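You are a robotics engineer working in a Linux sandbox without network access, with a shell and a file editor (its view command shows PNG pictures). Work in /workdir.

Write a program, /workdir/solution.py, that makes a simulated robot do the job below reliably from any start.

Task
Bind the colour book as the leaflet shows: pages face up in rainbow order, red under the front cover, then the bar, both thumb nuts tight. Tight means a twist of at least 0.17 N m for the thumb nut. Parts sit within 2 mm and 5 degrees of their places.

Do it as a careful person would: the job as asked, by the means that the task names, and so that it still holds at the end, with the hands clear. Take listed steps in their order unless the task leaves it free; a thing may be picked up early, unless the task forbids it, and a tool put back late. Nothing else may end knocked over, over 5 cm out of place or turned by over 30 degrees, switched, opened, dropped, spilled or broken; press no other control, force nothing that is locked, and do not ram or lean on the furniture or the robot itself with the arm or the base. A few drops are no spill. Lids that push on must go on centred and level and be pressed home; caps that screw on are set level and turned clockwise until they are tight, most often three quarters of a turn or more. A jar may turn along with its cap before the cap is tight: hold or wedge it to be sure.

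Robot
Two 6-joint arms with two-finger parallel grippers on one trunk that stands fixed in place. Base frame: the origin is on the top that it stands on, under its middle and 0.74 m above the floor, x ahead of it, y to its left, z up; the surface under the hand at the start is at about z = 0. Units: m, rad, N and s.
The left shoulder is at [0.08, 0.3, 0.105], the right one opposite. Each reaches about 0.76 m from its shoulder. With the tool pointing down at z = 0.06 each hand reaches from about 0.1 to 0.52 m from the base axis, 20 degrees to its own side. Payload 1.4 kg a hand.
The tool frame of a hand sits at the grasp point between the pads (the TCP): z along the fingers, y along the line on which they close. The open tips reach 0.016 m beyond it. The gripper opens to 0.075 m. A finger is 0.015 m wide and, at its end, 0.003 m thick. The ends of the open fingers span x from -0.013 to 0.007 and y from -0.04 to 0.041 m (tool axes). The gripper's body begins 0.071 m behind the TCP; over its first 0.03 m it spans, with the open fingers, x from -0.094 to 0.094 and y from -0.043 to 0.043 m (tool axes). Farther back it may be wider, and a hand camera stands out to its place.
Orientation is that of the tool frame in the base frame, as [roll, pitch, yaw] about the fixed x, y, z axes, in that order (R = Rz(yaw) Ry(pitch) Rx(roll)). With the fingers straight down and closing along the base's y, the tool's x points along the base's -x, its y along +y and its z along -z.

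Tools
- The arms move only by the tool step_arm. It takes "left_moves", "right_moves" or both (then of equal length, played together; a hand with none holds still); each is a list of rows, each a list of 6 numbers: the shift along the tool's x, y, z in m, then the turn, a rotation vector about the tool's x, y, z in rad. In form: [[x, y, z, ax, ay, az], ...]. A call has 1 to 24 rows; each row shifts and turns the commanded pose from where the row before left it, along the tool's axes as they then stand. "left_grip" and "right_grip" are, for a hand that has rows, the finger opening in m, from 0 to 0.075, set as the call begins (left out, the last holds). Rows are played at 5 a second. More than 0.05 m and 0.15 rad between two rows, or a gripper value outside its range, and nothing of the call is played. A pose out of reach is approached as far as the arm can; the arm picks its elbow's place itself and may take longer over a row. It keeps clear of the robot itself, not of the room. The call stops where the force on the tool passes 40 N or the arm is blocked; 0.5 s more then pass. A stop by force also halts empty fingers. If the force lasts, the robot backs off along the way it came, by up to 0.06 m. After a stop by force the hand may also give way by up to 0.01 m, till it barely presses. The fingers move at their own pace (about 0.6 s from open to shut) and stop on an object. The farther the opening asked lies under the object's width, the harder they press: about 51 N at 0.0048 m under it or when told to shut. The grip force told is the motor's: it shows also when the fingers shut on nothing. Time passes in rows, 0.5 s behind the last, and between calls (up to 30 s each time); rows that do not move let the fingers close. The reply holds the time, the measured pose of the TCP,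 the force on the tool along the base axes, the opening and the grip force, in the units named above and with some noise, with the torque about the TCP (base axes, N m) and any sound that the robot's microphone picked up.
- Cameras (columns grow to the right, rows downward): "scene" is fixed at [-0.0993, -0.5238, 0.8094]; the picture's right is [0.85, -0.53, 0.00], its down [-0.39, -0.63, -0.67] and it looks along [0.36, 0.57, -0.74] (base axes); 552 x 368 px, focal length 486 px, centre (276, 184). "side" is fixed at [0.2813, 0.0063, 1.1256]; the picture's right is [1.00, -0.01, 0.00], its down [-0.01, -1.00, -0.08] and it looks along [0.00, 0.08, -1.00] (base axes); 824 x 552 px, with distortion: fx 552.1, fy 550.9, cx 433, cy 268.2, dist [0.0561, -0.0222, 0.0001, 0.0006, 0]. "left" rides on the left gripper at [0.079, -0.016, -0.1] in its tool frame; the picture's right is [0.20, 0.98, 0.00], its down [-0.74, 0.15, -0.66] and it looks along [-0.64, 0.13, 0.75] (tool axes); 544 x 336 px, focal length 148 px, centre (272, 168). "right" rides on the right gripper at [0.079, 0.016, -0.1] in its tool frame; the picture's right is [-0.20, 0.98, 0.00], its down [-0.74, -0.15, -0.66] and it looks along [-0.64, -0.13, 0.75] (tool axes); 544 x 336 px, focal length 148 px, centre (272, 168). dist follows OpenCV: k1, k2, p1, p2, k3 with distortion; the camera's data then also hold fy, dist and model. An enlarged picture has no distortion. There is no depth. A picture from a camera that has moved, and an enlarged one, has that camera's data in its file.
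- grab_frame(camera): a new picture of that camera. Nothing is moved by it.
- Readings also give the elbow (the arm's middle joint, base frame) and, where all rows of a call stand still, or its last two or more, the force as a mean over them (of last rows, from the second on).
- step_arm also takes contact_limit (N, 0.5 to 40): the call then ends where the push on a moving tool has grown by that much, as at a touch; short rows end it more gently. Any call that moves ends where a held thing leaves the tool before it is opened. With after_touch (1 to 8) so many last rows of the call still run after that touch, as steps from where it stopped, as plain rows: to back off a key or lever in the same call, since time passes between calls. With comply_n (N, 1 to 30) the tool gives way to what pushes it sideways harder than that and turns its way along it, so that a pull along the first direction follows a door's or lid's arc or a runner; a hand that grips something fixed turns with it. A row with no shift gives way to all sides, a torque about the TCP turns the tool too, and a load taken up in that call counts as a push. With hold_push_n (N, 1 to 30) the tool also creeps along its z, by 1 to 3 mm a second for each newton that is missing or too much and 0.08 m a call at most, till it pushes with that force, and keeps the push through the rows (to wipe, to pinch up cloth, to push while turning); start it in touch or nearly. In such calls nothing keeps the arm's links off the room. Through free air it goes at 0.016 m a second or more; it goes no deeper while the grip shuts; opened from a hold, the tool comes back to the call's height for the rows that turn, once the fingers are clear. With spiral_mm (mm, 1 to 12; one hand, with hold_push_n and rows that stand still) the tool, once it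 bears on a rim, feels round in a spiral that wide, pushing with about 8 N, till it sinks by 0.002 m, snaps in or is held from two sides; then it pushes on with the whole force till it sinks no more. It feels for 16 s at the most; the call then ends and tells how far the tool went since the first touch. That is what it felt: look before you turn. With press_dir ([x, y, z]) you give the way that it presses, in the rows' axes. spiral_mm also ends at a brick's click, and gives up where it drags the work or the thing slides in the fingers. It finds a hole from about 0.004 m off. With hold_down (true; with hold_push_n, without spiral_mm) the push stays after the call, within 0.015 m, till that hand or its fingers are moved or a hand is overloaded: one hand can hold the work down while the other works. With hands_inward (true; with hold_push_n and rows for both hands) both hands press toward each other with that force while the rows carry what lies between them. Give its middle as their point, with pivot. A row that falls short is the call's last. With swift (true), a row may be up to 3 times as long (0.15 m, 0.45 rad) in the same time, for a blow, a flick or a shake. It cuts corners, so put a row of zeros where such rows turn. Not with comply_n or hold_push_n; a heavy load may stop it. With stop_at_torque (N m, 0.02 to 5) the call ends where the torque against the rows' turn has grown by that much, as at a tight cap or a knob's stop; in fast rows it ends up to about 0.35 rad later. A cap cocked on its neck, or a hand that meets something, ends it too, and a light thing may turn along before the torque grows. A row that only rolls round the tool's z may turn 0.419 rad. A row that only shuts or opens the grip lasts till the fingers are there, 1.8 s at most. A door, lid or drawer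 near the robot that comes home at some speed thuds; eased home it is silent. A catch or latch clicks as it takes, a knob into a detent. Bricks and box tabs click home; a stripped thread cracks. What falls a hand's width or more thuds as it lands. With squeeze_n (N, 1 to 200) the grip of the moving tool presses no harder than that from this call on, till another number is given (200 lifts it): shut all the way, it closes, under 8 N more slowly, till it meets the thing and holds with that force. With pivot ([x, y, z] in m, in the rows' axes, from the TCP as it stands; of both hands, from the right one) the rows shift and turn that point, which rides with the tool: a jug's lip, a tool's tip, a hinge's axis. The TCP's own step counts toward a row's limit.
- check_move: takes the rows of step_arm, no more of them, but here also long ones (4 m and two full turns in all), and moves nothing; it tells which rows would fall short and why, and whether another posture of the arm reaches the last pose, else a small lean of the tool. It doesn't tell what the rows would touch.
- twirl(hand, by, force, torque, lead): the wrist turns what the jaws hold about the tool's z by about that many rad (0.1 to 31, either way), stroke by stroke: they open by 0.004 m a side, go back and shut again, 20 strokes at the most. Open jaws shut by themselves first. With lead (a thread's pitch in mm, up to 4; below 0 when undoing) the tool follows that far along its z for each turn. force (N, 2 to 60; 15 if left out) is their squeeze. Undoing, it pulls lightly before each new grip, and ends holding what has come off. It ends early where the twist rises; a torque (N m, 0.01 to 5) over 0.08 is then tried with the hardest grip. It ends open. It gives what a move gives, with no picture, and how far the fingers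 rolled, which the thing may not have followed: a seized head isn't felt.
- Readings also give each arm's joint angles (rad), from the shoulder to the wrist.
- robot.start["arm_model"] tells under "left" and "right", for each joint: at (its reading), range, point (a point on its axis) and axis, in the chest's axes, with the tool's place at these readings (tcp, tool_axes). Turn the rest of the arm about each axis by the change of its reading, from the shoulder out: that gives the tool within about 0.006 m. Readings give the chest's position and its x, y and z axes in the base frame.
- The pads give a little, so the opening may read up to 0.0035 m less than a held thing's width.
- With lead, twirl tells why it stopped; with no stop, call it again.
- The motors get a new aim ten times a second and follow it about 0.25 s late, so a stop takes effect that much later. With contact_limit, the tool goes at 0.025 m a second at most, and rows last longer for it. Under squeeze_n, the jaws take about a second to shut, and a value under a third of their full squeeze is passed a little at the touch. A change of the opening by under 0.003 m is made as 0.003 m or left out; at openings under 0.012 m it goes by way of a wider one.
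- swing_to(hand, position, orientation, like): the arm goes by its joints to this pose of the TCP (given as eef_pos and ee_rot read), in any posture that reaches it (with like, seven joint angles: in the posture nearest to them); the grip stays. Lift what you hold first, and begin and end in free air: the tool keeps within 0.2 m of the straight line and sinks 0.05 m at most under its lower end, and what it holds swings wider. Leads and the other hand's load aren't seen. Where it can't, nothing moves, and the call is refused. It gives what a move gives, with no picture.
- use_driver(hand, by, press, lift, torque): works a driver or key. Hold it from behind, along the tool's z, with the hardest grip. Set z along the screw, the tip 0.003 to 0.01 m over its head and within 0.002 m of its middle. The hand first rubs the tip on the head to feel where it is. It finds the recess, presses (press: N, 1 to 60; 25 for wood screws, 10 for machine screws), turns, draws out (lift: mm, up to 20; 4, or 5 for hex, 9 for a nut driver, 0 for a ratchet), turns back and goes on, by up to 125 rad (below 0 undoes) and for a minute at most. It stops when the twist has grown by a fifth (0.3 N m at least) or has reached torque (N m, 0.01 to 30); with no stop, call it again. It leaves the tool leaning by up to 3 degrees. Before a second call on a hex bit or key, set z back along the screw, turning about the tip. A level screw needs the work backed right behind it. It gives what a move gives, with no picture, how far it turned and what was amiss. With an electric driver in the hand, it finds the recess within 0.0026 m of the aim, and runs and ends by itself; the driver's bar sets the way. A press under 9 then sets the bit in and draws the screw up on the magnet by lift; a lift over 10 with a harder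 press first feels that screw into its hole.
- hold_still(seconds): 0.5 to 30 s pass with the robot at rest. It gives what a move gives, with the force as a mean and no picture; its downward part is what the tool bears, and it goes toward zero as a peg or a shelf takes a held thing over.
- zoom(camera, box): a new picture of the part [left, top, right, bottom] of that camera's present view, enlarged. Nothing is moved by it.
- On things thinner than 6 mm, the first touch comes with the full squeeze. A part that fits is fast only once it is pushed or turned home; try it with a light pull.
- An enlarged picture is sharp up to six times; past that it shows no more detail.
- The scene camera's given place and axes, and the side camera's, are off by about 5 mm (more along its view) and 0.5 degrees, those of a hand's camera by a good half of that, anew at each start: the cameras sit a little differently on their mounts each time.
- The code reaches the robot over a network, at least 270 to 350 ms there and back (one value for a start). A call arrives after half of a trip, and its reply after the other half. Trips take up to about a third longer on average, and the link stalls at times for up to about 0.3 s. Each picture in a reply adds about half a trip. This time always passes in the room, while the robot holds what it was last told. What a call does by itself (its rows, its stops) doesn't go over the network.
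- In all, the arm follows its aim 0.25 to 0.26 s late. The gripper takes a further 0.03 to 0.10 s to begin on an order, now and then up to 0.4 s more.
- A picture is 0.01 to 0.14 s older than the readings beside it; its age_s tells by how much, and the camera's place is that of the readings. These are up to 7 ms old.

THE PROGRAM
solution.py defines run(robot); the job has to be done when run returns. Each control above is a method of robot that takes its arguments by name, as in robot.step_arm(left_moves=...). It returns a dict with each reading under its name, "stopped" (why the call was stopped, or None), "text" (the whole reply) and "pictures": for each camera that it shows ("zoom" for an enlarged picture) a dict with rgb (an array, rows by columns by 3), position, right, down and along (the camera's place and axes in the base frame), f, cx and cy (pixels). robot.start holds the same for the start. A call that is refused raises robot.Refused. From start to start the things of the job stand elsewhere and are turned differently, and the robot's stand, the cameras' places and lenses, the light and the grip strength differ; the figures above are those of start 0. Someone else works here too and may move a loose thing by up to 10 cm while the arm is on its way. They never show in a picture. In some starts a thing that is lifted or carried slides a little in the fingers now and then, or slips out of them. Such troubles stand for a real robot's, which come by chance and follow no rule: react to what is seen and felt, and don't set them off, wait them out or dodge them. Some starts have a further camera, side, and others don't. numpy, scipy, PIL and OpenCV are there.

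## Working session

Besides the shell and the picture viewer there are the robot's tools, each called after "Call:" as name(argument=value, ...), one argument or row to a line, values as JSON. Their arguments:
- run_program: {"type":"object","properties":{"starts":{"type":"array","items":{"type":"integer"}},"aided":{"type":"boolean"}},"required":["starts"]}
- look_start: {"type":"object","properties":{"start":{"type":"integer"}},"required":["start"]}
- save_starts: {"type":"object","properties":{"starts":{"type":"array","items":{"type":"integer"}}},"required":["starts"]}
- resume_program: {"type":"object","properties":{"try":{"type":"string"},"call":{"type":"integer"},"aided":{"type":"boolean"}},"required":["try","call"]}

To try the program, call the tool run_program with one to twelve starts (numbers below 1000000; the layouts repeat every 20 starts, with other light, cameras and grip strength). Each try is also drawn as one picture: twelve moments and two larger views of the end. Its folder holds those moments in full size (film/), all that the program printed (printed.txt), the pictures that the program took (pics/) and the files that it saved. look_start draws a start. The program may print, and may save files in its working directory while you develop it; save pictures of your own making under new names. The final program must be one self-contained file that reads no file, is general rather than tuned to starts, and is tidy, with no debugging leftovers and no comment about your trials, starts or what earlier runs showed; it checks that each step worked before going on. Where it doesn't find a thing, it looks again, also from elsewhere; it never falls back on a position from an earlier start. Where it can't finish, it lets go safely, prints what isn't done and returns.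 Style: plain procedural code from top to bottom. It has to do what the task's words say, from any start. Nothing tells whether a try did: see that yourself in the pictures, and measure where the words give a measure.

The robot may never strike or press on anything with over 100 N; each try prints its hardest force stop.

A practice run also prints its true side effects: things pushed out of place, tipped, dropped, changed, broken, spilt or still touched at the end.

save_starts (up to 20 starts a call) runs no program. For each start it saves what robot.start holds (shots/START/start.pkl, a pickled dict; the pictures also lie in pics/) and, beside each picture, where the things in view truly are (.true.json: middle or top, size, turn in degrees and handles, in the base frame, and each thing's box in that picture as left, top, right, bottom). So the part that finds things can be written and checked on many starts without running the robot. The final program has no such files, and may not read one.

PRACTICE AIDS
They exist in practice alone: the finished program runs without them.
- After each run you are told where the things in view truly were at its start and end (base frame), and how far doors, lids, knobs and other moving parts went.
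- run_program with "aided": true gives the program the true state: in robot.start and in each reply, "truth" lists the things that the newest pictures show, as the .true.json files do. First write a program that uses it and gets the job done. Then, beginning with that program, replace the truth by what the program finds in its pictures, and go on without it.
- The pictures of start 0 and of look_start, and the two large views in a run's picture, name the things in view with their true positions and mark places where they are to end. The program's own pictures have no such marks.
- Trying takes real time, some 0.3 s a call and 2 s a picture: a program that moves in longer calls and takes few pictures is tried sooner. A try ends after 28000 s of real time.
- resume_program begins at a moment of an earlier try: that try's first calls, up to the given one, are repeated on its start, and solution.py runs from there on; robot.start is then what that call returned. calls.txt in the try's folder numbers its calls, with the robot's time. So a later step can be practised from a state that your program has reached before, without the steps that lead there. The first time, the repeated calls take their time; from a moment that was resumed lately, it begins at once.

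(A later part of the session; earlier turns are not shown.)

```bash
cd /workdir && cat dev/nut.py
```

```text
# ---------------------------------------------------------------- the nuts
# A heading is the way that the hand faces while it points straight down.

def over_nut(nut, heading):
    return level(nut[:3, 3], heading) @ grasp_on('nut')


def heading_of(tool):
    return yaw_of(tool @ HALF_TURN)


def stroke_of(arm, nut):
    """The widest run of headings through which the arm can turn a nut, in clockwise order."""
    best, headings = [], []
    for heading in bearing_of(arm, nut) + np.arange(110, -111, -5) * DEG:
        tool = over_nut(nut, heading)
        if slack(arm, joints_for(arm, tool)) < 0.07:
            headings = []
        elif room_at(arm, tool) > 0.09:
            headings = headings + [heading]
        best = max(best, headings, key=len)
    return best


def clear_heading(arm, book, post):
    """The heading at which the hand's camera best sees the bar past the fingers."""
    nut, to_other = seat(book, 'nut', POST_LENGTH, post), yaw_of(book) + np.pi * post
    headings = bearing_of(arm, nut) + np.arange(110, -111, -5) * DEG
    return min(headings, key=lambda heading: abs(np.cos(heading - to_other) + 0.3)
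               - 0.1 * np.sin(heading - yaw_of(book)) + 9 * (room_at(arm, over_nut(nut, heading)) < 0.09))


def book_by_bar(arm, world, book, spread):
    """The book's pose as a close look at the bar tells it, or None."""
    fit = measure_top(arm, world, book, spread * LEVEL)
    return levelled(fit['pose']) @ inv(top_of(world)[1]) if sound(fit, 0.3, 0.7, count=2) else None


def spot_book(arm, world):
    """Enters the book's pose after a look at its bar. A book that isn't there is struck from the world."""
    book = book_by_bar(arm, world, world['book'], ROUGH)
    if book is None:
        book = book_by_bar(arm, world, world['book'], ROUGH * [2, 2, 1, 1, 1, 3])
    if book is None:
        strike(world, 'book', world['book'])
    else:
        note_book(world, book)
    return book is not None


def sight_tip(arm, world, post):
    """Holds a nut over a post. Gives how far the tip stands from the middle of the bar's hole, or None."""
    heading = clear_heading(arm, world['book'], post)
    for _ in range(4):
        before = world['book']
        travel(arm, nut_over(arm, before, POST_LENGTH + 0.022, post, heading) @ shift(-0.006))
        if check_load(arm) is None:
            return None
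        book = book_by_bar(arm, world, before, ROUGH)
        if book is None:
            strike(world, 'book', before)
            return None
        note_book(world, book)
        if distance(book, before) < 0.003:
            view = past_load(arm, look(arm, tips_of(book)[[post]]))
            fit = measure_posts(view, book, np.array([MM, MM, 0, 0, 0, 0]), [post])
            return (fit['pose'] - book)[:3, 3].clip(-0.7 * MM, 0.7 * MM) * (fit['found'][post] > 0.6)
    return None


def nut_over(arm, book, height, post, heading):
    """The tool's pose at a heading that holds the nut level on a post's axis, at some height over the back cover."""
    nut = seat(book, 'nut', height, post)
    tool = nut @ inv(arm['load']['pose'])
    return turned_about(tool, nut[:3, 3], heading - heading_of(tool))


def turned_about(T, centre, angle):
    return level(centre, angle) @ shift(*-centre) @ T


def comes_along(arm, world, book, post):
    """Tries the nut in the hand with a short pull. If its thread has caught, the book comes along and is set down."""
    def line_of_sight(seen):
        ray = tips_of(seen)[post] - camera_at(arm)
        return ray / norm(ray)

    before, low = line_of_sight(book), tool_of(arm)
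    move(arm, shift(z=0.009) @ low, step=0.004, learn=False)
    seen = book_by_bar(arm, world, shift(z=0.004) @ book, ROUGH)
    if seen is None or norm(line_of_sight(seen) - before) > norm(line_of_sight(seen) - line_of_sight(book)):
        return False
    return move(arm, low, step=0.003, learn=False)


def set_on(arm, world, post):
    """Lowers the nut in the hand till the post's tip is inside it."""
    offset = sight_tip(arm, world, post)
    if offset is None:
        return False
    book, depth_error = world['book'], np.zeros(3)
    move(arm, nut_over(arm, book, POST_LENGTH + OVER_TIPS + 3 * MM, post, heading_of(tool_of(arm))), step=0.006)

    def sight(arm, book):
        return book_by_bar(arm, world, shift(z=world['book height'] - book[2, 3]) @ book, NEAR * 0.6)

    for attempt in range(6):
        aim = offset + depth_error + dither(2 * attempt)
        book = check_load(arm) and align(arm, book, sight, aim, OVER_TIPS, [post])
        if book is None or not lower_shoulder(arm, (mouths_of(arm) - tips_of(book))[post, 2] + LEAD_IN + 0.002):
            return False
        book = check_load(arm) and sight(arm, book)
        if book is None:
            return False
        note_book(world, book)
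        tip = tips_of(book)[post]
        miss, ray = mouths_of(arm)[0] - tip, tip - camera_at(arm)
        sunk = (tip[2] + tips_of(world['book'])[post, 2]) / 2 - mouths_of(arm)[0, 2]
        if (sunk > 0.65 * LEAD_IN and norm(miss[:2]) < 0.003) or comes_along(arm, world, book, post):
            return True
        depth_error = ray * np.clip(miss[2], -1.5 * MM, 1.5 * MM) / ray[2]
    return False


def turn_nut(arm, tool, centre, start, end, sought):
    """Turns the nut clockwise from one angle to another.

    Gives the twist felt beyond that of a nut that runs freely, read over again near a sought one; None after a stop.
    """
    angles = np.linspace(start, end, int(end - start) + 2)[1:]
    if not move(arm, *(turned_about(tool, centre, -angle) for angle in angles), learn=False, push=PRESS):
        return None
    if sought == SEATED:
        arm['twists'].append(arm['twist'])
    readings, free = [arm['twist']], np.median(arm['twists'][:20])
    while len(readings) < 3 and np.mean(readings) - free > sought - 0.02 and command(arm, []):
        readings.append(arm['twist'])
    return np.mean(readings) - free


def release(arm):
    move(arm, tool_of(arm), learn=False)
    let_go(arm)


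def inspect_nut(arm, world, post):
    """Looks at the nut on a post. Gives its pose and its height over the bar, or None."""
    height = stack_height(world) + 0.003
    for spread in (NEAR * [1.5, 1.5, 2, 1, 1, 2], ROUGH * [2, 2, 1, 1, 1, 3]):
        before = world['book']
        travel(arm, raised(over_nut(seat(before, 'nut', height, post), clear_heading(arm, before, post))),
               **opening_for(arm, 'nut'))
        book = book_by_bar(arm, world, before, spread)
        if book is not None:
            note_book(world, book)
            fit = inspect(arm, 'nut', seat(book, 'nut', height, post), np.array([MM, MM, 2 * MM, 0.01, 0.01, 0]))
            if sound(fit):
                return levelled(fit['pose']), (fit['pose'] - seat(book, 'nut', stack_height(world), post))[2, 3]
    if book is None:
        strike(world, 'book', before)
    elif (support(measure_posts(fit['view'], book, np.array([MM, MM, 0, 0, 0, 0]), [post]), 14 + post) or 0) > 0.7:
        world['nuts on'].remove(post)
    return None


def clear_of_bar(arm, height):
    """Whether the fingers hold the nut well, and stay clear of the bar when the nut is some height over it."""
    if check_load(arm) is None:
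        return False
    depth = load_of(arm)[2, 3] - lowest_finger(tool_of(arm), arm['width'])
    return 0.004 < depth < SIZE['nut'][2] + max(height, 0) - 0.3 * MM


def regrip(arm, nut, heading, height):
    """Takes hold of a nut on its post, at least some height over the bar. Tells whether that went well."""
    tool = over_nut(nut, heading)
    return travel(arm, shift(z=0.004) @ tool, learn=False) and take(arm, 'nut', nut, tool) and clear_of_bar(arm, height)


def running_stroke(arm, thread, span):
    """Turns the nut in the hand by some angle or till it seats, in short steps once it is near the bar."""
    tool, centre, turned = tool_of(arm), mouths_of(arm)[0], 0.0
    while turned < span - 0.05 and not thread['seated']:
        step = min(max(0.35, (thread['height'] - MM) / PITCH * 2 * np.pi), span - turned)
        twist = turn_nut(arm, tool, centre, turned, turned + step, SEATED)
        if twist is None:
            return
        turned += step
        thread.update(seated=twist > SEATED, height=thread['height'] - step / (2 * np.pi) * PITCH)


def run_down(arm, world, post):
    """Runs the nut on a post down stroke by stroke. Tells whether it is both felt and seen to sit on the bar."""
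    thread = world['threads'][post]
    for _ in range(60):
        seen = inspect_nut(arm, world, post)
        if seen is None:
            return False
        nut, height = seen
        turned_along = abs(wrap(yaw_of(world['book']) - thread['book yaw']))
        if height < 1.5 * MM and (thread['seated'] or turned_along > 20 * DEG):
            return True
        thread.update(seated=False, height=np.clip(thread['height'], height - 1.5 * MM, height + 0.5 * MM))
        headings = stroke_of(arm, nut)
        if len(headings) < 4 or turned_along > 40 * DEG:
            return False
        if regrip(arm, nut, headings[0], thread['height'] - 1.5 * MM):
            running_stroke(arm, thread, headings[0] - headings[-1])
        release(arm)
    return False


def add_nut(arms, world, post):
    """Sets a nut on a post, with the arm that can turn it farthest there, and runs it down to the bar."""
    name = NUTS[len(world['nuts on']) - (post in world['nuts on'])]
    for attempt in range(8):
        busy = [arm for arm in arms if holding(arm)]
        if 'book' not in world and not find(busy or arms, world, 'book'):
            return False
        world.setdefault('home', world['book'])
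        goal = seat(world['book'], 'nut', POST_LENGTH, post)
        arm = max(busy or arms, key=lambda arm: len(stroke_of(arm, goal)))
        if post not in world['nuts on']:
            if not busy and not fetch(arms, world, name, arm, goal):
                return False
            if not set_on(arm, world, post):
                back_off(arm, world, name, afresh=attempt % 3 == 2)
                continue
            strike(world, name, goal)
            world['nuts on'].append(post)
            world['threads'][post] = {'height': POST_LENGTH - LEAD_IN - stack_height(world), 'seated': False,
                                      'book yaw': yaw_of(world['book']), 'past seat': 0.0}
            for end in stroke_of(arm, goal)[-1:]:
                bearing = bearing_of(arm, goal)
                running_stroke(arm, world['threads'][post], wrap(heading_of(tool_of(arm)) - bearing) + bearing - end)
            release(arm)
        make_way(arms, arm)
        if run_down(arm, world, post):
            return True
    return False


# ---------------------------------------------------------------- tightening

def stands_at(book, place, leeway=1):
    return distance(book, place) < 0.012 * leeway and abs(gap(book, place)[5]) < 5 * DEG * leeway


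def plan_shift(arms, world, place):
    """An arm, its grasp on the bar, and the book's poses on as much of the way to a place as it reaches; or None."""
    book, top = world['book'], top_of(world)[1]
    for share, lean in product((1, 0.75, 0.5, 0.25), (0, 6 * DEG, 12 * DEG)):
        way = [moved(book, gap(place, book) * part) for part in np.linspace(0, share, 7)]
        plans = [(arm, top @ end @ grasp_on('bar', lean)) for arm in arms for end in symmetries('bar')]
        rooms = [room_at(arm, *(T @ grasp for T in way)) for arm, grasp in plans]
        if max(rooms) > 0.09:
            return *plans[np.argmax(rooms)], way
    return None


def shift_book(arms, world, place):
    """Moves the book by its bar, just clear of the table, till it is seen at a place."""
    for _ in range(10):
        plan = ('book' in world or find(arms, world, 'book')) and plan_shift(arms, world, place)
        if not plan:
            return False
        (arm, grasp, way), top = plan, top_of(world)[1]
        make_way(arms, arm)
        arrived = travel(arm, raised(way[0] @ grasp), **opening_for(arm, 'bar'))
        if not (arrived and spot_book(arm, world)) or distance(world['book'], way[0]) > 0.015:
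            continue
        book = world['book']
        if stands_at(book, place):
            return True
        if move(arm, book @ grasp, step=0.012, learn=False) and take(arm, 'bar', book @ top, book @ grasp):
            move(arm, *(shift(z=0.003) @ T @ grasp for T in [book] + way[1:]), way[-1] @ grasp, step=0.01, learn=False)
            note_book(world, load_of(arm) @ inv(top))
        release(arm)
    return False


def working_place(helper, world, post):
    """Where the book stands while a nut is tightened: with that nut on the left, and a side toward the helping arm."""
    x, y, z = world['home'][:3, 3]
    middle = [min(x, WORKING_X), y, z]
    return level(middle, bearing_of(helper, shift(*middle)) - 115 * DEG + np.pi * post)


def stop_beside(book, post, height, room):
    """The tool's pose, low and on its side, whose shut fingers keep the book's far end from turning round a nut."""
    spot = book @ level([0, 0, 0], np.pi * post) @ level([0.052, -0.0295 - room, height], 113 * DEG)
    return spot @ pointing_down(50 * DEG) @ level([0, 0, -FINGERTIP], 90 * DEG)


def way_in(arm, tool):
    """A pose from which the hand reaches out to another without swinging wide."""
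    bearing = arm['side'] * bearing_of(arm, tool) / DEG
    return viewpoint(arm, 0.25, bearing, bearing)


def set_stop(arm, world, post, height):
    """Sets the shut fingers against the side of the book. Tells whether they have got there."""
    book = world['book']
    stop = stop_beside(book, post, height, 0.02)
    if not (travel(arm, way_in(arm, stop), **{arm['hand'] + '_grip': 0.0}) and travel(arm, raised(stop))):
        return False
    for room, step in ((0.012, 0.01), (0, 0.004)):
        book = book_by_bar(arm, world, book, ROUGH)
        if book is None:
            return False
        stop = stop_beside(book, post, height, room)
        move(arm, stop, step=step, learn=False)
    return norm(gap(tool_of(arm), stop)[:3]) < 0.006


def lift_stop(arm):
    move(arm, tool_of(arm) @ shift(z=-0.02), learn=False)
    travel(arm, way_in(arm, tool_of(arm)))


def tightening_stroke(arm, thread, span):
    """Turns the nut in the hand by some angle. Ends early, and tells so, if the nut is firm or as tight as it gets."""
    tool, centre = tool_of(arm), mouths_of(arm)[0]
    angles = np.linspace(0, span, int(span / 0.12) + 2)
    for start, end in zip(angles, angles[1:]):
        sought = FIRM if thread['past seat'] < 2 * GIVE else TIGHT
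        twist = turn_nut(arm, tool, centre, start, end, sought)
        thread['past seat'] += end - start
        if twist is None or twist > sought:
            return twist is not None and clear_of_bar(arm, 0)
    return False


def turn_till_tight(arm, world, post):
    """Turns a seated nut while the book bears on the stop. Tells whether it is felt tight and seen on the bar."""
    start, tight = world['book'], False
    for _ in range(8):
        seen = inspect_nut(arm, world, post)
        if seen is None or tight:
            return seen is not None and seen[1] < 1.5 * MM
        to_stop = yaw_of(start) + np.pi * post
        headings = [heading for heading in stroke_of(arm, seen[0]) if wrap(heading - to_stop) > 0]
        if len(headings) < 4 or not stands_at(world['book'], start, 5):
            return False
        if regrip(arm, seen[0], headings[0], 0):
            tight = tightening_stroke(arm, world['threads'][post], headings[0] - headings[-1])
        release(arm)
    return False


def tighten(arms, world, post):
    """Tightens a nut against a stop. One that is tight before the stack has given is tried again with a new hold."""
    (arm, helper), felt_tight = arms, 0
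    for height in 2 * STOP_HEIGHTS:
        if not shift_book(arms, world, working_place(helper, world, post)):
            return False
        park(arm)
        if set_stop(helper, world, post, height):
            felt_tight += turn_till_tight(arm, world, post)
        park(arm)
        lift_stop(helper)
        if felt_tight >= (1 if world['threads'][post]['past seat'] > GIVE else 3):
            return True
    return False


def return_book(arms, world, _):
    return shift_book(arms, world, world['home'])


# ---------------------------------------------------------------- the job

def clear_hands(arms, world):
    """Puts down whatever is still held, and takes both hands away."""
    for arm in arms:
        if holding(arm):
            put_aside(arm, world)
        park(arm)


def bind(arms, world):
    steps = [(add_layer, name, name + ' on the posts') for name in LAYERS if name not in world['stack']]
    for action, outcome in ((add_nut, 'on its post'), (tighten, 'tight')):
        steps += [(action, post, f'{side} nut {outcome}') for post, side in enumerate(('left', 'right'))]
    steps.append((return_book, None, 'book back in its place'))
    try:
        while steps and steps[0][0](arms, world, steps[0][1]):
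            steps.pop(0)
    except arms[0]['robot'].Refused as refusal:
        print('The robot refused a call:', refusal)
    clear_hands(arms, world)
    print('Not done: ' + ', '.join(step[2] for step in steps) if steps else 'The book is bound.')


def run(robot):
    arms = [make_arm(robot, 'left'), make_arm(robot, 'right')]
    arms[0]['other'], arms[1]['other'] = arms[::-1]
    world = {'stack': [], 'nuts on': [], 'threads': {}, 'last seen': {}, 'colours': dict(HUE_AND_SATURATION),
             'book height': SIZE['back cover'][2]}
    for arm in arms[::-1]:
        survey(arm, world)
    name_marks(arms, world)
    bind(arms, world)
```

```bash
cd /workdir && cat dev/const.py dev/geo.py dev/arm.py
```

```text
"""Binds the colour book: threads the pages, the front cover and the bar on the posts, and tightens both nuts.

Each hand's camera finds the parts by their outlines, and the same sightings calibrate the arms.
Units are m, rad, N and s. Poses are 4 x 4 matrices in the base frame.
"""
from itertools import product

import cv2
import numpy as np
from scipy.optimize import linear_sum_assignment
from scipy.spatial.transform import Rotation

inv = np.linalg.inv
norm = np.linalg.norm
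MM = 0.001
DEG = np.pi / 180

# The kit. The layers are listed from the back cover up, as the leaflet shows them.
LAYERS = ['pink page', 'purple page', 'blue page', 'green page', 'yellow page', 'orange page', 'red page',
          'front cover', 'bar']
NUTS = ['first nut', 'second nut']
HUE_AND_SATURATION = {'pink page': (-14, 0.44), 'purple page': (-79, 0.58), 'blue page': (-143, 0.65),
                      'green page': (104, 0.7), 'yellow page': (44, 0.75), 'orange page': (26, 0.8),
                      'red page': (7, 0.85), 'front cover': (40, 0.2)}
SIZE = {'page': (0.150, 0.054, 0.003), 'front cover': (0.150, 0.054, 0.004), 'back cover': (0.150, 0.054, 0.005),
        'bar': (0.150, 0.018, 0.008), 'nut': (0.0253, 0.0253, 0.012)}
LAID_OUT_ON = {'page': 0.014, 'front cover': 0.014, 'back cover': 0.0, 'bar': 0.006, 'nut': 0.006}
HOLE_X, HOLE_Y, HOLE_RADIUS, BORE_RADIUS = 0.048, 0.018, 0.0035, 0.0033
NUT_FLATS, NUT_WHEEL, BOSS_RADIUS, LEAD_IN, PITCH = 14, 0.0091, 0.007, 0.0043, 0.001
POST_RADIUS, POST_LENGTH, THREAD_LENGTH, TIP_RADIUS, CHAMFER = 0.00295, 0.043, 0.011, 0.002, 0.0015

# The robot. A finger's outline is given from its inner face, in tool axes.
JOINTS = [0, 1, 3, 4, 5, 6]
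FRICTION = np.array([[-5, -21, -19, -18, -16, -16], [5, 17, 14, 16, 16, 15]]) / 1000
STIFFNESS = np.array([80, 80, 80, 10, 10, 10])
FRICTION_MARGIN, LEAST_CREEP = np.array([2, 2, 2, 4, 4, 4]) / 1000, 0.0018
ERROR_MEAN = np.r_[np.zeros(6), -0.003, -0.001, 0, -0.001, -0.002, -0.0015, np.zeros(12)]
ERROR_SPREAD = np.r_[[0.025] * 5, 0.05, 0.002, 0.001, 0.0005, 0.001, 0.002, 0.001, [6 * MM] * 3, 0.01, 0.025, 0.025,
                     [0.5 * MM] * 3, [0.006] * 3]
FINGER = MM * np.array([[6.1, 25.1, -55.3], [5.8, 7.7, -13.3], [5.7, 2.9, 13.6], [6.0, 0.5, 15.7],
                        [-6.4, 0.0, 13.4], [-60.6, 2.4, -48.0], [-60.6, 2.4, -66.0], [12.0, 27.0, -68.0]])
FINGER_EDGES = [(12, 0.3, 0.95), (14, 0.0, 1.0), (1, 0.5, 0.5), (3, 0.2, 0.8), (14, 0.02, 0.6)]
PALM = np.array([[x, y, z] for x, z in ((-0.08, -0.06), (0.02, -0.073), (0.02, -0.12), (-0.08, -0.12))
                 for y in (-0.06, 0.06)])
BODY = np.array([[x, y, z] for x in np.linspace(-0.094, 0.094, 7) for y in (-0.043, 0, 0.043) for z in (-0.071, -0.13)])
FINGERTIP, WRIST_FRICTION = 0.0157, 0.11
OPEN, TRAVEL_HEIGHT, EASY_REACH, FULL_REACH, MOST_LEAN = 0.075, 0.08, 0.378, 0.5, 40 * DEG

# How each kind is handled: how far below its top the fingertips go, the squeeze, and where it waits beside the posts.
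GRIP_DEPTH = {'page': 0.0055, 'front cover': 0.0065, 'bar': 0.0062, 'nut': 0.008}
SQUEEZE = {'page': 35, 'front cover': 35, 'bar': 35, 'nut': 50}
ASIDE = {'page': 0.0155, 'front cover': 0.0155, 'bar': 0.045}
HOVER = 0.035

# How far over the posts' tips, and over the steps under their threads, a part is lined up before it is lowered.
OVER_TIPS, OVER_STEPS = 0.0022, {'page': 0.0037, 'front cover': 0.0037, 'bar': 0.0022}

# A hand presses on a nut while it turns it, so that the book stays put until the twist tells that the nut is seated.
# From there the stack gives for about half a turn, while the other hand's fingers stop the book from turning along.
PRESS, SEATED, TIGHT, FIRM, GIVE = 11, 0.05, 0.3, 0.42, np.pi

# The book stands no farther out than this for that, and the stop is set this high over the back cover.
WORKING_X, STOP_HEIGHTS = 0.29, (0.004, 0.006, 0.002, 0.004)

# Places to look from, for the left arm: distance from its shoulder, bearing and the tool's heading in degrees.
VIEWPOINTS = [(0.27, 0, 0), (0.30, 35, 10), (0.18, 5, 35), (0.21, -35, -50), (0.32, -35, 0), (0.33, -42, -85),
              (0.30, -62, -55), (0.17, -45, -30), (0.34, -10, 40), (0.34, 15, -40), (0.21, 55, 55), (0.35, 45, 90)]
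SURVEYED = 6

# Pictures. Spreads tell how far a guessed pose may be off, as shifts and turns.
OPPONENT = np.array([[0.2, 0.7, 0.4], [0.2, -0.7, 0.4], [0.2, 0, -0.8]], np.float32)
FAINT_EDGE, EDGE_NOISE = 2.5, 0.8
ROUGH = np.array([6 * MM, 6 * MM, 7 * MM, 0.05, 0.05, 0.06])
NEAR = np.array([3 * MM, 3 * MM, 2 * MM, 0.03, 0.03, 0.03])
LEVEL = np.array([1, 1, 0.4, 0.15, 0.15, 1])
HALF_TURN = np.diag([-1.0, -1.0, 1.0, 1.0])


# ---------------------------------------------------------------- poses

def turn(vector):
    return cv2.Rodrigues(np.asarray(vector, float))[0]


def turn_of(R):
    return Rotation.from_matrix(R).as_rotvec()


def pose(R=np.eye(3), p=(0, 0, 0)):
    T = np.eye(4)
    T[:3, :3], T[:3, 3] = R, p
    return T


def shift(x=0.0, y=0.0, z=0.0):
    return pose(p=(x, y, z))


def level(p, yaw):
    return pose(turn([0, 0, yaw]), p)


def tilted(angle):
    return pose(turn([0, angle, 0]))


def yaw_of(T):
    return np.arctan2(T[1, 0], T[0, 0])


def tilt_of(T):
    return np.arccos(np.clip(T[2, 2], -1, 1))


def wrap(angle):
    return (angle + np.pi) % (2 * np.pi) - np.pi


def apply(T, X):
    return np.asarray(X) @ T[:3, :3].T + T[:3, 3]


def gap(A, B):
    """The shift and turn, in base axes, that lead from pose B to pose A."""
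    return np.r_[A[:3, 3] - B[:3, 3], turn_of(A[:3, :3] @ B[:3, :3].T)]


def moved(T, d):
    return pose(turn(d[3:]) @ T[:3, :3], T[:3, 3] + d[:3])


def distance(A, B):
    return norm((A - B)[:2, 3])


def levelled(T):
    return level(T[:3, 3], yaw_of(T))


# ---------------------------------------------------------------- the arms
# An arm's errors are its joints' offsets, their play, a shift and turn of its base, and one of its camera.
# 'way' tells for each joint which way it last moved, since both play and friction depend on that.

def make_arm(robot, hand):
    start = robot.start
    model, chest = start['arm_model'][hand], np.array(start['chest position'])
    axes = np.array(model['axis'])[JOINTS]
    U, _, V = np.linalg.svd(np.array(model['tool_axes']).T)
    arm = dict(robot=robot, hand=hand, side=1 if hand == 'left' else -1, zero=np.array(model['at'])[JOINTS],
               axes=axes / norm(axes, axis=1)[:, None], points=np.array(model['point'])[JOINTS] + chest,
               limits=np.array(model['range'])[JOINTS].T, tip=pose(U @ V, model['tcp'] + chest),
               errors=ERROR_MEAN.copy(), way=np.zeros(6), lag=FRICTION.copy(), sightings=[], marks=[], load=None,
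               twists=[WRIST_FRICTION])
    take_reading(arm, start)
    lose_aim(arm)
    arm['given mount'] = arm['mount'] = inv(arm['read']) @ camera_of(start['pictures'][hand])
    return arm


def forward(arm, q):
    """The tool's pose at these joint angles, and its Jacobian."""
    T, axes, points = np.eye(4), [], []
    for axis, point, angle in zip(arm['axes'], arm['points'], q - arm['zero']):
        axes.append(T[:3, :3] @ axis)
        points.append(apply(T, point))
        R = turn(axis * angle)
        T = T @ pose(R, point - R @ point)
    T = T @ arm['tip']
    return T, np.c_[np.cross(axes, T[:3, 3] - points), axes].T


def inverse(arm, T, q):
    """The joint angles near q for a pose, or None."""
    for _ in range(25):
        here, J = forward(arm, q)
        miss = gap(T, here)
        if np.abs(miss).max() < 1e-6:
            return q
        step = np.linalg.solve(J.T @ J + 1e-6 * np.eye(6), J.T @ miss)
        q = q + step * min(1, 0.4 / np.abs(step).max())
    return None


def tool_of(arm, q=None, way=0):
    """Where the tool truly is, now or at other joint readings."""
    q, way = (arm['q'], arm['way']) if q is None else (q, way)
    offset, play, base, _ = arm['errors'].reshape(4, 6)
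    return moved(np.eye(4), base) @ forward(arm, q + offset + play * way)[0]


def slack(arm, q):
    return -1.0 if q is None else min((q - arm['limits'][0]).min(), (arm['limits'][1] - q).min())


def joints_for(arm, T, near=None):
    """The joint readings, play aside, that truly bring the tool to a pose; None if it is out of reach."""
    if near is None:
        near, bearing = arm['zero'].copy(), bearing_of(arm, T)
        near[[0, 5]] = np.array([bearing, wrap(yaw_of(T @ HALF_TURN) - bearing)]) * np.sign(arm['axes'][[0, 5], 2])
    offset, _, base, _ = arm['errors'].reshape(4, 6)
    q = inverse(arm, inv(moved(np.eye(4), base)) @ T, near + offset)
    return None if q is None or slack(arm, q - offset) < 0.03 else q - offset


def bearing_of(arm, T):
    x, y, _ = T[:3, 3] - arm['points'][0]
    return np.arctan2(y, x)


def reach_to(arm, point):
    """How far out a point lies from the nearer shoulder."""
    return norm(point[:2] - arm['points'][0, :2] * [[1, 1], [1, -1]], axis=1).min()


def room_at(arm, *poses):
    """How far the joints stay from their stops at some poses and at travel height over them."""
    return min(slack(arm, joints_for(arm, P)) for T in poses for P in (T, raised(T)))


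def raised(T):
    return shift(z=max(0, TRAVEL_HEIGHT - T[2, 3])) @ T


def pointing_down(lean=0.0):
    """The tool's axes over a level part, its fingers leaning along the part's length."""
    return pose(np.diag([-1.0, 1.0, -1.0]) @ turn([0, -lean, 0]))


def take_reading(arm, reply):
    hand = arm['hand']
    arm['read'] = pose(Rotation.from_euler('xyz', reply[hand + '_ee_rot']).as_matrix(), reply[hand + '_eef_pos'])
    rough = np.array(reply[hand + '_joint angles'])[JOINTS]
    fine = inverse(arm, arm['read'], rough)
    arm['q'], arm['width'] = rough if fine is None else fine, reply[hand + '_width']
    arm['twist'], arm['reply'] = reply[hand + '_ft_torque'][2], reply


def lose_aim(arm):
    """After a stop the robot's own aim is known only roughly, until it is set anew."""
    arm['aim'], arm['aims'], arm['aim known'] = arm['read'], arm['q'], False


def set_aim(arm):
    rotation = Rotation.from_matrix(arm['read'][:3, :3]).as_euler('xyz')
    arm['aim'], arm['aims'] = arm['read'], arm['q']
    try:
        take_reading(arm, arm['robot'].swing_to(hand=arm['hand'], position=arm['aim'][:3, 3].tolist(),
                                                orientation=rotation.tolist()))
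        arm['aim known'] = True
    except arm['robot'].Refused:
        pass


def command(arm, aims, rest=1, **options):
    """Leads the arm's aim through these joint angles. Tells whether it got through without a stop.

    The robot ignores very small changes of its aim. So the last aim is left and taken up again, within the elbow's
    friction, where that moves nothing.
    """
    rows = []
    if aims and rest:
        aims = aims + [aims[-1] - np.eye(6)[2] * np.copysign(0.01, arm['way'][2]), aims[-1]]
    for q in aims:
        start, d = arm['aim'], gap(forward(arm, q)[0], arm['aim'])
        n = int(max(norm(d[:3]) / 0.048, norm(d[3:]) / 0.145)) + 1
        for i in range(1, n + 1):
            row = gap(inv(arm['aim']) @ moved(start, d * i / n), np.eye(4)).round(4)
            arm['aim'], arm['aims'] = arm['aim'] @ moved(np.eye(4), row), q
            rows.append(row.tolist())
    rows += [[0.0] * 6] * rest
    for i in range(0, len(rows), 24):
        reply = arm['robot'].step_arm(**{arm['hand'] + '_moves': rows[i:i + 24]}, **options)
        take_reading(arm, reply)
        if reply['stopped']:
            take_reading(arm['other'], reply)
            lose_aim(arm['other'])
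            lose_aim(arm)
            return False
    return True


def lead(arm, way):
    """How far friction holds each joint behind its aim when it moves one way or the other."""
    return arm['lag'].mean(0) + way * (arm['lag'][1] - arm['lag'][0]) / 2


def follow(arm, path, learn=True, push=0.0, **options):
    """Goes along joint angles, aiming ahead of each by as much as friction and play hold that joint back.

    With a push, it aims farther by as much as the joints give when the tool presses down with that force.
    """
    play, way, run, aims = arm['errors'][6:12], arm['way'], np.zeros(6), []
    anchor = arm['q'] + play * way
    for q in path:
        moving = np.abs(q - anchor) > 0.002
        now = np.where(moving, np.sign(q - anchor), way)
        run = run * (now == way) + moving * np.abs(q - anchor)
        way, anchor = now, np.where(moving, q, anchor)
        aims.append(q - play * way + lead(arm, way * (run > 0)) - push * forward(arm, q)[1][2] / STIFFNESS)
    arm['way'] = way
    through = command(arm, aims, **options)
    if learn and through and arm['aim known']:
        joints = np.flatnonzero(run > 0.015)
        sides = (way > 0).astype(int)[joints]
        arm['lag'][sides, joints] += 0.3 * (aims[-1] - arm['q'] - lead(arm, way))[joints].clip(-0.008, 0.008)
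    return through


def straight(arm, q, T, step):
    """The joint angles on a straight line from q to a true pose, as far as the arm reaches."""
    path, here = [q], tool_of(arm, q)
    d = gap(T, here)
    n = max(2, int(max(norm(d[:3]) / step, norm(d[3:]) / 0.13)) + 1)
    for i in range(1, n + 1):
        q = joints_for(arm, moved(here, d * i / n), path[-1])
        path.append(path[-1] if q is None else q)
    return path[1:]


def move(arm, *poses, step=0.02, **options):
    path = [arm['q'] + arm['errors'][6:12] * arm['way']]
    for T in poses:
        path += straight(arm, path[-1], T, step)
    return follow(arm, path[1:], **options)


def rise(arm):
    """Draws the tool up to travel height. There the aim is set anew, since it drifts off its record during work."""
    here = tool_of(arm)
    low = here[2, 3] < TRAVEL_HEIGHT - 0.012
    if low and not move(arm, raised(here), learn=False):
        return False
    if low or not arm['aim known']:
        set_aim(arm)
    return True


def travel(arm, T, *further, **options):
    """Takes the tool over everything on the table to a pose, then on in straight lines. Tells whether it arrived."""
    goal = joints_for(arm, raised(T))
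    if goal is None or not rise(arm):
        return False
    start, heights = arm['q'], (tool_of(arm)[2, 3], raised(T)[2, 3])
    n = max(2, int(max(np.abs(goal - start).max() / 0.11, abs(goal - start)[[0, 5]].sum() / 0.18)) + 1)
    path = []
    for share in np.arange(1, n + 1) / n:
        q = start + share * (goal - start)
        on_way = tool_of(arm, q)
        on_way[2, 3] = np.interp(share, (0, 1), heights)
        even = joints_for(arm, on_way, q)
        path.append(q if even is None else even)
    for pose_after in ((T,) if T[2, 3] < TRAVEL_HEIGHT else ()) + further:
        path += straight(arm, path[-1], pose_after, 0.015)
    arrived = follow(arm, path, **options) and norm(gap(tool_of(arm), tool_of(arm, path[-1]))[:3]) < 0.02
    if not arrived:
        lose_aim(arm)
    return arrived


def edge_of_friction(arm, way):
    """An aim at which the joints are just short of moving some way, and those with no way are at rest."""
    return arm['q'] + lead(arm, way) - way * FRICTION_MARGIN


def lower_shoulder(arm, depth, pushes=1):
    """Lowers the tool by the shoulder alone, the other joints staying stuck. Pushes on a little if it falls short."""
    shoulder, lever = np.eye(6)[1], -forward(arm, arm['q'])[1][2, 1]
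    start, goal = arm['q'] + lead(arm, shoulder), arm['q'][1] + depth / lever
    arm['way'] = np.where(shoulder, 1.0, arm['way'])
    through = command(arm, [start + shoulder * depth / lever * share for share in (0, 0.35, 0.7, 1)])
    for _ in range(pushes):
        short = goal - arm['q'][1]
        if through and short * lever > 1.2 * MM:
            through = command(arm, [arm['aims'] + shoulder * min(short, 0.01)])
    return through


def grip(arm, width, rest=3, **options):
    return command(arm, [], rest, **{arm['hand'] + '_grip': float(width)}, **options)


def viewpoint(arm, reach, bearing, heading):
    bearing, heading = arm['side'] * bearing * DEG, arm['side'] * heading * DEG
    x, y = arm['points'][0, :2] + reach * np.array([np.cos(bearing), np.sin(bearing)])
    return level([x, y, 0.12], heading) @ pointing_down(0.1)


def park(arm):
    """Takes the arm out of the way. Its aim is set anew before it next travels."""
    home = viewpoint(arm, 0.26, 25, 25)
    if norm(gap(tool_of(arm), home)[:3]) > 0.03:
        travel(arm, home, rest=0)
    lose_aim(arm)


def make_way(arms, arm):
    for other in arms:
        if other is not arm:
            park(other)


# ---------------------------------------------------------------- the hands' cameras

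def mount_of(arm):
    return moved(np.eye(4), arm['errors'][18:]) @ arm['mount']


def camera_at(arm):
    return (tool_of(arm) @ mount_of(arm))[:3, 3]


def look(arm, points=None, border=10):
    """A picture from the hand: the whole view, or enlarged round some points."""
    robot, hand = arm['robot'], arm['hand']
    if points is None:
        picture = robot.grab_frame(camera=hand)['pictures'][hand]
    else:
        whole = robot.start['pictures'][hand]
        size = np.array(whole['rgb'].shape[1::-1])
        lens = dict(camera=tool_of(arm) @ mount_of(arm), f=whole['f'], centre=[whole['cx'], whole['cy']])
        uv = project(lens, points).clip(0, size)
        share = np.clip(((np.ptp(uv, axis=0) + 2 * border) / size).max(), 1 / 6, 1)
        corner = np.clip((uv.min(0) + uv.max(0) - share * size) / 2, 0, size * (1 - share))
        box = np.r_[corner, corner + share * size].round().astype(int).tolist()
        picture = robot.zoom(camera=hand, box=box)['pictures']['zoom']
    q = inverse(arm, camera_of(picture) @ inv(arm['given mount']), arm['q'])
    arm['q'] = arm['q'] if q is None else q
    tool = tool_of(arm)
    return dict(make_view(picture, tool @ mount_of(arm), tool, arm['width']), q=arm['q'], way=arm['way'])


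def past_load(arm, view):
    """A view less what the part in the hand hides."""
    load = arm['load']
    return view if load is None else without(view, [solid_of(load['kind'], view['tool'] @ load['pose'])], 2)


def finger_edges(width, eye):
    edges = []
    for corners in finger_outline(width):
        inner_seen = (eye[1] - corners[3, 1]) * corners[3, 1] < 0
        for i, (n, a, b) in enumerate(FINGER_EDGES[:5 if inner_seen else 3]):
            d = corners[i + 1] - corners[i]
            edges += [np.r_[corners[i] + t * d, d / norm(d), 0] for t in np.linspace(a, b, n)]
    return np.array(edges)


def calibrate_mount(arm):
    """Finds from the fingers' outline where the camera sits on the hand."""
    view = look(arm, apply(tool_of(arm), [[0, -0.075, -0.02], [0, 0.075, -0.02], [0, 0, 0.02], [-0.03, 0, -0.02]]), 6)
    view['clear'][2:-2, 2:-2] = 1
    tool, spread = view['tool'], [3 * MM] * 3 + [0] * 3
    edges = finger_edges(arm['width'], eye_in(view, tool))
    fit = refine(view, edges, search(view, edges, tool, spread), tool, spread)
    if support(fit, 0) < 0.75:
        return False
    arm['mount'] = inv(fit['pose']) @ tool @ arm['mount']
    return True


def carried(a, b):
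    """Turns a shift and turn at point a into the same motion at point b."""
    A = np.eye(6)
    A[:3, 3:] = np.cross(np.eye(3), b - a).T
    return A


def calibrate(arm, rounds=5):
    """Finds the arm's errors that make all sightings of level, resting parts agree."""
    n = 24 + 3 * len(arm['marks'])
    for _ in range(rounds):
        stiffness = np.r_[ERROR_SPREAD ** -2, np.ones(n - 24)]
        H, b = np.diag(stiffness), -stiffness * np.r_[arm['errors'] - ERROR_MEAN, np.zeros(n - 24)]
        offset, play, base, _ = arm['errors'].reshape(4, 6)
        for sighting in arm['sightings']:
            q, way, k = sighting['q'], sighting['way'], sighting['mark']
            tool, J, mark = tool_of(arm, q, way), forward(arm, q + offset)[1], arm['marks'][k]['pose']
            A = np.zeros((6, n))
            A[:, :24] = np.c_[J, J * way, carried(np.zeros(3), tool[:3, 3]), np.kron(np.eye(2), tool[:3, :3])]
            tie = 1 / ((4 * MM) ** 2 * len(arm['sightings']))
            H += tie * A[:3].T @ A[:3]
            b -= tie * A[:3].T @ (tool - forward(arm, q)[0])[:3, 3]
            A = carried(tool[:3, 3], mark[:3, 3]) @ A
            A[[0, 1, 5], 24 + 3 * k + np.arange(3)] = -1
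            miss = gap(tool @ mount_of(arm) @ sighting['seen'], mark)
            W = sighting['weight'] / (1 + miss @ sighting['weight'] @ miss / 20)
            H += A.T @ W @ A
            b -= A.T @ W @ miss
        step = np.linalg.solve(H, b)
        arm['errors'] = arm['errors'] + step[:24]
        for mark, (x, y, yaw) in zip(arm['marks'], step[24:].reshape(-1, 3)):
            mark['pose'] = moved(mark['pose'], np.array([x, y, 0, 0, 0, yaw]))


def note_sighting(arm, fit):
    """Keeps a sighting of a part that lies where it was laid out, as a mark for the calibration."""
    kind, T, view = fit['kind'], fit['pose'], fit['view']
    same = [k for k, mark in enumerate(arm['marks']) if mark['kind'] == kind and distance(mark['pose'], T) < 0.022]
    if not same:
        height = LAID_OUT_ON[kind] + SIZE[kind][2]
        arm['marks'].append(dict(kind=kind, pose=level([*T[:2, 3], height], yaw_of(T)), colours=[]))
    k = same[0] if same else len(arm['marks']) - 1
    arm['marks'][k]['colours'].append(fit['colour'])
    if abs(wrap(yaw_of(T) - yaw_of(arm['marks'][k]['pose']))) > np.pi / 2:
        T = T @ HALF_TURN
    floor = np.diag([0.3 * MM, 0.3 * MM, 0.4 * MM, 0.004, 0.004, 1e3 if kind == 'nut' else 0.001]) ** 2
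    arm['sightings'].append(dict(q=view['q'], way=view['way'], mark=k, seen=inv(view['camera']) @ T,
                                 weight=inv(inv(fit['information'] + np.eye(6)) + floor)))
```

```bash
cd /workdir && cat dev/e18.py dev/e19.py dev/trace.py dev/tt.py; cat /tmp/v.py
```

```text
def wedge(arm, world, pushes=()):
    book = world['book']
    travel(arm, raised(over_nut(seat(book, 'nut', stack_height(world), 1), clear_heading(arm, book, 1))), right_grip=0.075)
    book = book_by_bar(arm, world, book, ROUGH)
    tool = book @ shift(0.058, -0.033, 0.001) @ pose(turn([40 * DEG, 0, 0])) @ HALF_TURN @ shift(z=0.0157) @ pointing_down()
    travel(arm, shift(z=0.035) @ tool, tool, learn=False, right_grip=0.0)
    S['wedge'] = tool
    for f in pushes: move(arm, tool, learn=False, push=f)

S = {}

def grab(arm, nut, heading=None):
    if heading is None:
        travel(arm, raised(over_nut(nut, 20 * DEG))); look(arm)
        t = max((t for t in _T['last']['truth'] if t['name'] == 'thumb nut' and t['centre'][2] > 0.03), key=lambda t: t['centre'][1])
        heading = (t['yaw'] + 21) % 45
    tool = over_nut(nut, heading * DEG)
    travel(arm, shift(z=0.004) @ tool, learn=False, **opening_for(arm, 'nut'))
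    take(arm, 'nut', nut, tool); check_load(arm)
    S.update(tool=tool_of(arm), centre=mouths_of(arm)[0], a=0, arm=arm)
    _say('OVER grab', heading)

def drop():
    arm = S['arm']; move(arm, tool_of(arm), learn=False); check_load(arm); nut = levelled(load_of(arm)); release(arm); return nut

def go(step, n, press=0, tilt=(0, 0), top=0.7):
    arm, out = S['arm'], []
    for k in range(n):
        S['a'] += step
        move(arm, turned_about(S['tool'], S['centre'], -S['a']) @ pose(turn([tilt[0] * DEG, tilt[1] * DEG, 0])), learn=False, push=press)
        r = arm['twist']; command(arm, []); r = (r + arm['twist']) / 2
        t = [int(x[1:]) for x in _rel().split()]
        out.append('%d:%.2f' % ((t[0] - t[1] + 180) % 360 - 180, r))
        if abs(r) > top: break
    M = tool_of(arm)[:3, :3].T @ arm['reply'][arm['hand'] + '_ft_torque']
    bt = [x.get('tilt') for x in _T['last']['truth'] if x['name'] == 'binding bar']
    _say('OVER', 'p%d t%s' % (press, tilt), ' '.join(out), 'Fz%.0f M%.2f %.2f' % (_force(arm)[2], *M[:2]), 'w%.1f z%.1f t%.1f' % (arm['width'] * 1e3, tool_of(arm)[2, 3] * 1e3, 180 - tilt_of(tool_of(arm)) / DEG), 'bar', t[1], bt)
    return abs(r) > top

def experiment(arms, world):
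    world['home'] = level([0.33, -0.005, world['book'][2, 3]], -90 * DEG)
    arm, helper = arms
    shift_book(arms, world, working_place(helper, world, 0)); park(arm)
    set_stop(helper, world, 0, 0.009)
    stop = tool_of(helper); z0 = apply(stop, [0, 0, FINGERTIP])[2]
    nut, _ = inspect_nut(arm, world, 0)
    grab(arm, nut)
    back = shift(*-0.008 * world['book'][:3, 1])
    for z in (13, 10, 7, 16, 19, 22, 25, 13, 10, 7, 5):
        T = shift(z=z * MM - z0) @ stop
        move(helper, back @ tool_of(helper), back @ shift(z=0.003) @ T, step=0.004, learn=False)
        move(helper, back @ T, T, step=0.003, learn=False)
        t = [int(x[1:]) for x in _rel().split()]; r0 = t[0] - t[1]; out = []
        for k in range(9):
            S['a'] += 0.07
            move(arm, turned_about(S['tool'], S['centre'], -S['a']), learn=False, push=5)
            r = arm['twist']; command(arm, []); r = (r + arm['twist']) / 2
            t = [int(x[1:]) for x in _rel().split()]; out.append('%d:%.2f' % (wrap((t[0] - t[1]) * DEG) / DEG, r))
            if r > 0.55 or abs(wrap((t[0] - t[1] - r0) * DEG)) > 6 * DEG: break
        v = look(helper, apply(tool_of(helper), [[0, 0.02, 0.0157], [0, -0.02, 0.0157]]))
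        _say('OVER', z, v['id'], _helper(helper), *out[-4:], 'bar', t[1])
        S['a'] -= 0.05 + 0.4 * r
        move(arm, turned_about(S['tool'], S['centre'], -S['a']), learn=False, push=0)
    release(arm)


# ---- development tracing
import pickle, time
np.set_printoptions(precision=1, suppress=True, linewidth=220)
_T = dict(depth=0, clock=0, call=0, f=open('trace.txt', 'w'), pic=0)
def _say(*a): print('%4d %5.0f' % (_T['call'], _T['clock']), ' ' * _T['depth'], *a, file=_T['f'], flush=True)
def _p(T): return '(%.1f %.1f %.1f y%.1f t%.1f)' % (*T[:3, 3] * 1e3, yaw_of(T) / DEG, tilt_of(T) / DEG)
def _s(x):
    if isinstance(x, dict):
        if 'hand' in x: return x['hand'][0].upper()
        if 'sides' in x: return 'fit[%s %s s%s h%.2f hs%s c(%.0f %.2f %.2f)]' % (x['kind'], _p(x['pose']), [round(v, 2) for v in x['sides']], x['holes'], '%.2f' % (support(x, 4, 5) or 0), *x['colour'])
        if 'found' in x: return 'posts[%s %s n%s]' % (_p(x['pose']), [round(v, 2) for v in x['found']], [int((x['clear'] & (x['numbers'] % 2 == i)).sum()) for i in (0, 1)])
        if 'rgb' in x: return 'v%s' % x.get('id')
        return ''
    if isinstance(x, np.ndarray): return _p(x) if x.shape == (4, 4) else str(x * 1e3) if x.size <= 6 and x.ndim == 1 else ''
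    if isinstance(x, (list, tuple)): return '[' + ' '.join(_s(v) for v in x[:9]) + ']'
    if callable(x): return ''
    if isinstance(x, float): return '%.4f' % x
    return str(x)
def _wrap(name, enter=False, after=None, args=True):
    f = globals()[name]
    def g(*a, **k):
        text = ' '.join(_s(v) for v in a) if args else ''
        if enter: _say('>', name, text); _T['depth'] += 1
        try: r = f(*a, **k)
        finally: _T['depth'] -= enter
        _say('<' if enter else ' ', name, '' if enter else text, '=', _s(r), after(r, *a) if after else '')
        return r
    globals()[name] = g
class _Robot:
    def __init__(s, robot): s.r = robot; s.start = robot.start; s.Refused = robot.Refused
    def __getattr__(s, n):
        def call(**k):
            r = getattr(s.r, n)(**k); _T['call'] += 1; _T['clock'] = r.get('clock', _T['clock']); _T['last'] = r
            if r.get('stopped'): _say('STOP', n, r['stopped'])
            odd = [l[:150] for l in r['text'].split('\n') if l.strip() and not l.startswith(('left_', 'right_', 'chest', 'clock', 'left joints allow', 'right joints allow', 'stopped', 'stops so far'))]
            if odd and n not in ('zoom', 'grab_frame'): _say('TEXT', odd[:3])
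            if n == 'twirl': _say('TWIRL', k, [l for l in r['text'].split('\n') if not l.startswith(('left_', 'right_', 'chest', 'clock'))])
            return r
        return call
_look = look
def look(arm, *a, **k):
    v = _look(arm, *a, **k); v['id'] = _T['call']
    ok, jpg = cv2.imencode('.jpg', v['rgb'].astype(np.uint8), [cv2.IMWRITE_JPEG_QUALITY, 97, cv2.IMWRITE_JPEG_SAMPLING_FACTOR, cv2.IMWRITE_JPEG_SAMPLING_FACTOR_444])
    with open('views%d.pkl' % (v['id'] // 700), 'ab') as f:
        pickle.dump(dict(id=v['id'], jpg=jpg, camera=v['camera'], tool=v['tool'], f=v['f'], centre=v['centre'], width=arm['width'], load=arm['load'], q=v['q'], way=v['way'], hand=arm['hand']), f)
    return v
def _truth(*names): return [(t['name'][-5:], t['centre'], t.get('yaw'), t.get('tilt')) for t in _T['last'].get('truth', []) if any(n in t['name'] for n in names)]
def _force(arm): return np.array(_T['last'].get(arm['hand'] + '_ft_force', [0, 0, 0]))
def _z(r, arm, *a): return ('z %s' % (mouths_of(arm)[:, 2] * 1e3) if arm['load'] else 'tool %s' % _p(tool_of(arm))) + ' F%s' % _force(arm)
for _n in ('survey', 'scan', 'find', 'pick', 'relay', 'fetch', 'add_layer', 'sight_posts', 'slide_on', 'pass_rim', 'inspect_book', 'set_back', 'add_nut', 'run_down', 'shift_book', 'tighten', 'set_stop', 'turn_till_tight', 'set_on', 'lies_on_stack', 'back_off', 'tip_nut'):
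    if _n in globals(): _wrap(_n, True)
_measure = measure
def _fallen(*a, f=measure_fallen):
    g = globals(); m, g['measure'] = g['measure'], _measure
    try: return f(*a)
    finally: g['measure'] = m
measure_fallen = _fallen
_wrap('measure_fallen'); _wrap('measure'); _wrap('measure_posts'); _wrap('set_aim')
_wrap('calibrate_mount', after=lambda r, arm: gap(arm['mount'], arm['given mount'])[:3] * 1e3)
_wrap('calibrate', after=lambda r, arm, *a: (len(arm['sightings']), (arm['errors'] * 1e3).round().astype(int).tolist()))
_wrap('name_marks', args=False, after=lambda r, arms, w: ' '.join(k + _p(v) for k, v in w.items() if isinstance(v, np.ndarray)))
_wrap('check_load', after=lambda r, arm, *a: arm['load'] and _p(inv(pointing_down()) @ arm['load']['pose']) + ' w%.1f ' % (arm['width'] * 1e3) + _z(r, arm))
for _n in ('lower_shoulder',): _wrap(_n, after=_z)
def _m(r, arm, *a): return '' if r is None else 'M %s' % ((mouths_of(arm) - tips_of(r)[:len(mouths_of(arm))]).ravel() * 1e3)
for _n in ('tip_through_hole', 'tips_in_holes'): _wrap(_n, after=_m, args=False)
def _helper(h):
    h = dict(h); take_reading(h, _T['last']); return 'H%s' % (apply(tool_of(h), [0, 0, FINGERTIP]) * 1e3)
def _rel():
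    t = _T['last'].get('truth', [])
    return ' '.join('%s%d' % (x['name'][-3], x['yaw']) for x in sorted(t, key=lambda x: -x['centre'][1]) if x['name'] in ('binding bar', 'thumb nut') and x['centre'][2] > 0.03)
_wrap('turn_nut', args=False, after=lambda r, arm, tool, c, a, b, s: 'to %.0f raw %.2f w%.1f %s %s %s' % (b / DEG, arm['twist'], arm['width'] * 1e3, _p(tool_of(arm)), _rel(), _helper(arm['other']) if s > 0.1 else ''))
_wrap('running_stroke', args=False, after=lambda r, arm, t, span: 'span %.2f h %.2f seated %s' % (span, t['height'] * 1e3, t['seated']))
_wrap('tightening_stroke', args=False, after=lambda r, arm, t, s: 'past %.0f' % (t['past seat'] / DEG))
_wrap('plan_shift', args=False)
_wrap('comes_along', args=False); _wrap('inspect_nut', args=False); _wrap('sight_tip', args=False); _wrap('clear_of_bar', args=False)
_wrap('book_by_bar', args=False, after=lambda r, arm, *a: '' if r is None or not arm['load'] else 'M %s' % (min(mouths_of(arm) - tips_of(r), key=norm) * 1e3))
_wrap('move', after=lambda r, arm, *a: (gap(tool_of(arm), a[-1]) * 1e3, _force(arm)))
_wrap('travel', after=lambda r, arm, *a: gap(tool_of(arm), a[-1]) * 1e3)
def _keep(name):
    f = globals()[name]
    def g(arms, world, *a):
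        _save(arms, world, (name,) + a)
        return f(arms, world, *a)
    globals()[name] = g
def _save(arms, world, at):
    pictures = {h: {k: (np.zeros((336, 544, 0)) if k == 'rgb' else v) for k, v in arms[0]['robot'].start['pictures'][h].items()} for h in ('left', 'right')}
    with open('states.pkl', 'ab') as f:
        pickle.dump(dict(call=_T['call'], clock=_T['clock'], arms=[{k: v for k, v in arm.items() if k not in ('robot', 'sightings', 'reply', 'other')} for arm in arms], world=world, pictures=pictures, at=at), f)
    _say('STATE', at)
for _n in ('add_layer', 'add_nut', 'tighten'):
    if _n in globals(): _keep(_n)
_run = run
def run(robot):
    try:
        robot = _Robot(robot)
        if robot.start['clock'] < 1: return _run(robot)
        import base64, zlib
        states = pickle.loads(zlib.decompress(base64.b64decode(_STATES)))
        state = min(states, key=lambda s: abs(s['clock'] - robot.start['clock']))
        _T['call'], _T['clock'], _T['last'] = state['call'], robot.start['clock'], robot.start
        _say('RESUME', state['at'], state['clock'], list(robot.start))
        first, robot.start = robot.start, dict(robot.start, pictures=state['pictures'])
        for arm in state['arms']:
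            arm['robot'] = robot; arm.setdefault('twists', [])
            if state['at'] == 'end': take_reading(arm, first); lose_aim(arm)
        A = state['arms']; A[0]['other'], A[1]['other'] = A[::-1]
        for t in state['world'].get('threads', {}).values(): t.setdefault('past seat', 0.0)
        state['world'].setdefault('threads', {}); state['world'].setdefault('book height', 0.005)
        globals().get('experiment', globals().get('bind'))(state['arms'], state['world'])
    except Exception:
        import traceback; _say(traceback.format_exc()); print(traceback.format_exc()[-600:])
import sys,re
run=sys.argv[1]; a=int(sys.argv[2]) if len(sys.argv)>2 else 0; every=int(sys.argv[3]) if len(sys.argv)>3 else 2
on=False; row=[]
for l in open(f'/workdir/runs/{run}/trace.txt'):
    w=l.split()
    if 'stops so far' in l: continue
    if '> tighten' in l: on=True
    if not on or not w or not w[0].isdigit() or int(w[0])<a: 
        if w and not w[0].isdigit(): print(l.rstrip()[:150])
        continue
    if w[2]=='turn_nut':
        m=re.search(r'raw (\S+) w(\S+) \(.*t(\S+)\) ?(.*?) ?H(.*)',l)
        if not m: continue
        t=[int(x[1:]) for x in m[4].split()]
        row.append((m[1][1:]+('' if float(m[2])<22.9 else '*'), '%d/%d'%((t[0]-t[1]+180)%360-180,t[1]) if len(t)>1 else '', m[5], 180-float(m[3]))); continue
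    if row:
        print('   ',' '.join(r[0] for r in row),'| rel/bar',row[0][1],row[-1][1],'H',row[0][2],row[-1][2],'t%.1f'%row[-1][3]); row=[]
    if re.search('< shift_book|set_stop =|tightening_stroke|< turn_till|< tighten|STOP|TEXT|= False|= None.*book|book_by_bar += None|> find',l) and 'set_aim' not in l: print(' '.join(w)[:110])
    if w[2]=='plan_shift': 
        p=re.findall(r'\((\S+) (\S+) \S+ y(\S+) t(\S+)\)',l)
        print(w[0],w[1],'  shift',w[4][1:],*( ['lean %.0f'%(180-float(p[0][3])),p[1][:3],p[-1][:3]] if p else []))
exec(open('/workdir/dev/load.py').read())
V=views('046_start45')
ids=[int(l.split()[4]) for l in open('/workdir/runs/046_start45/trace.txt') if 'OVER' in l and 'grab' not in l]
ims=[np.rot90(cv2.resize(cv2.imdecode(V[i]['jpg'],1),(300,185)),1) for i in ids]
sheet(ims,6)
```

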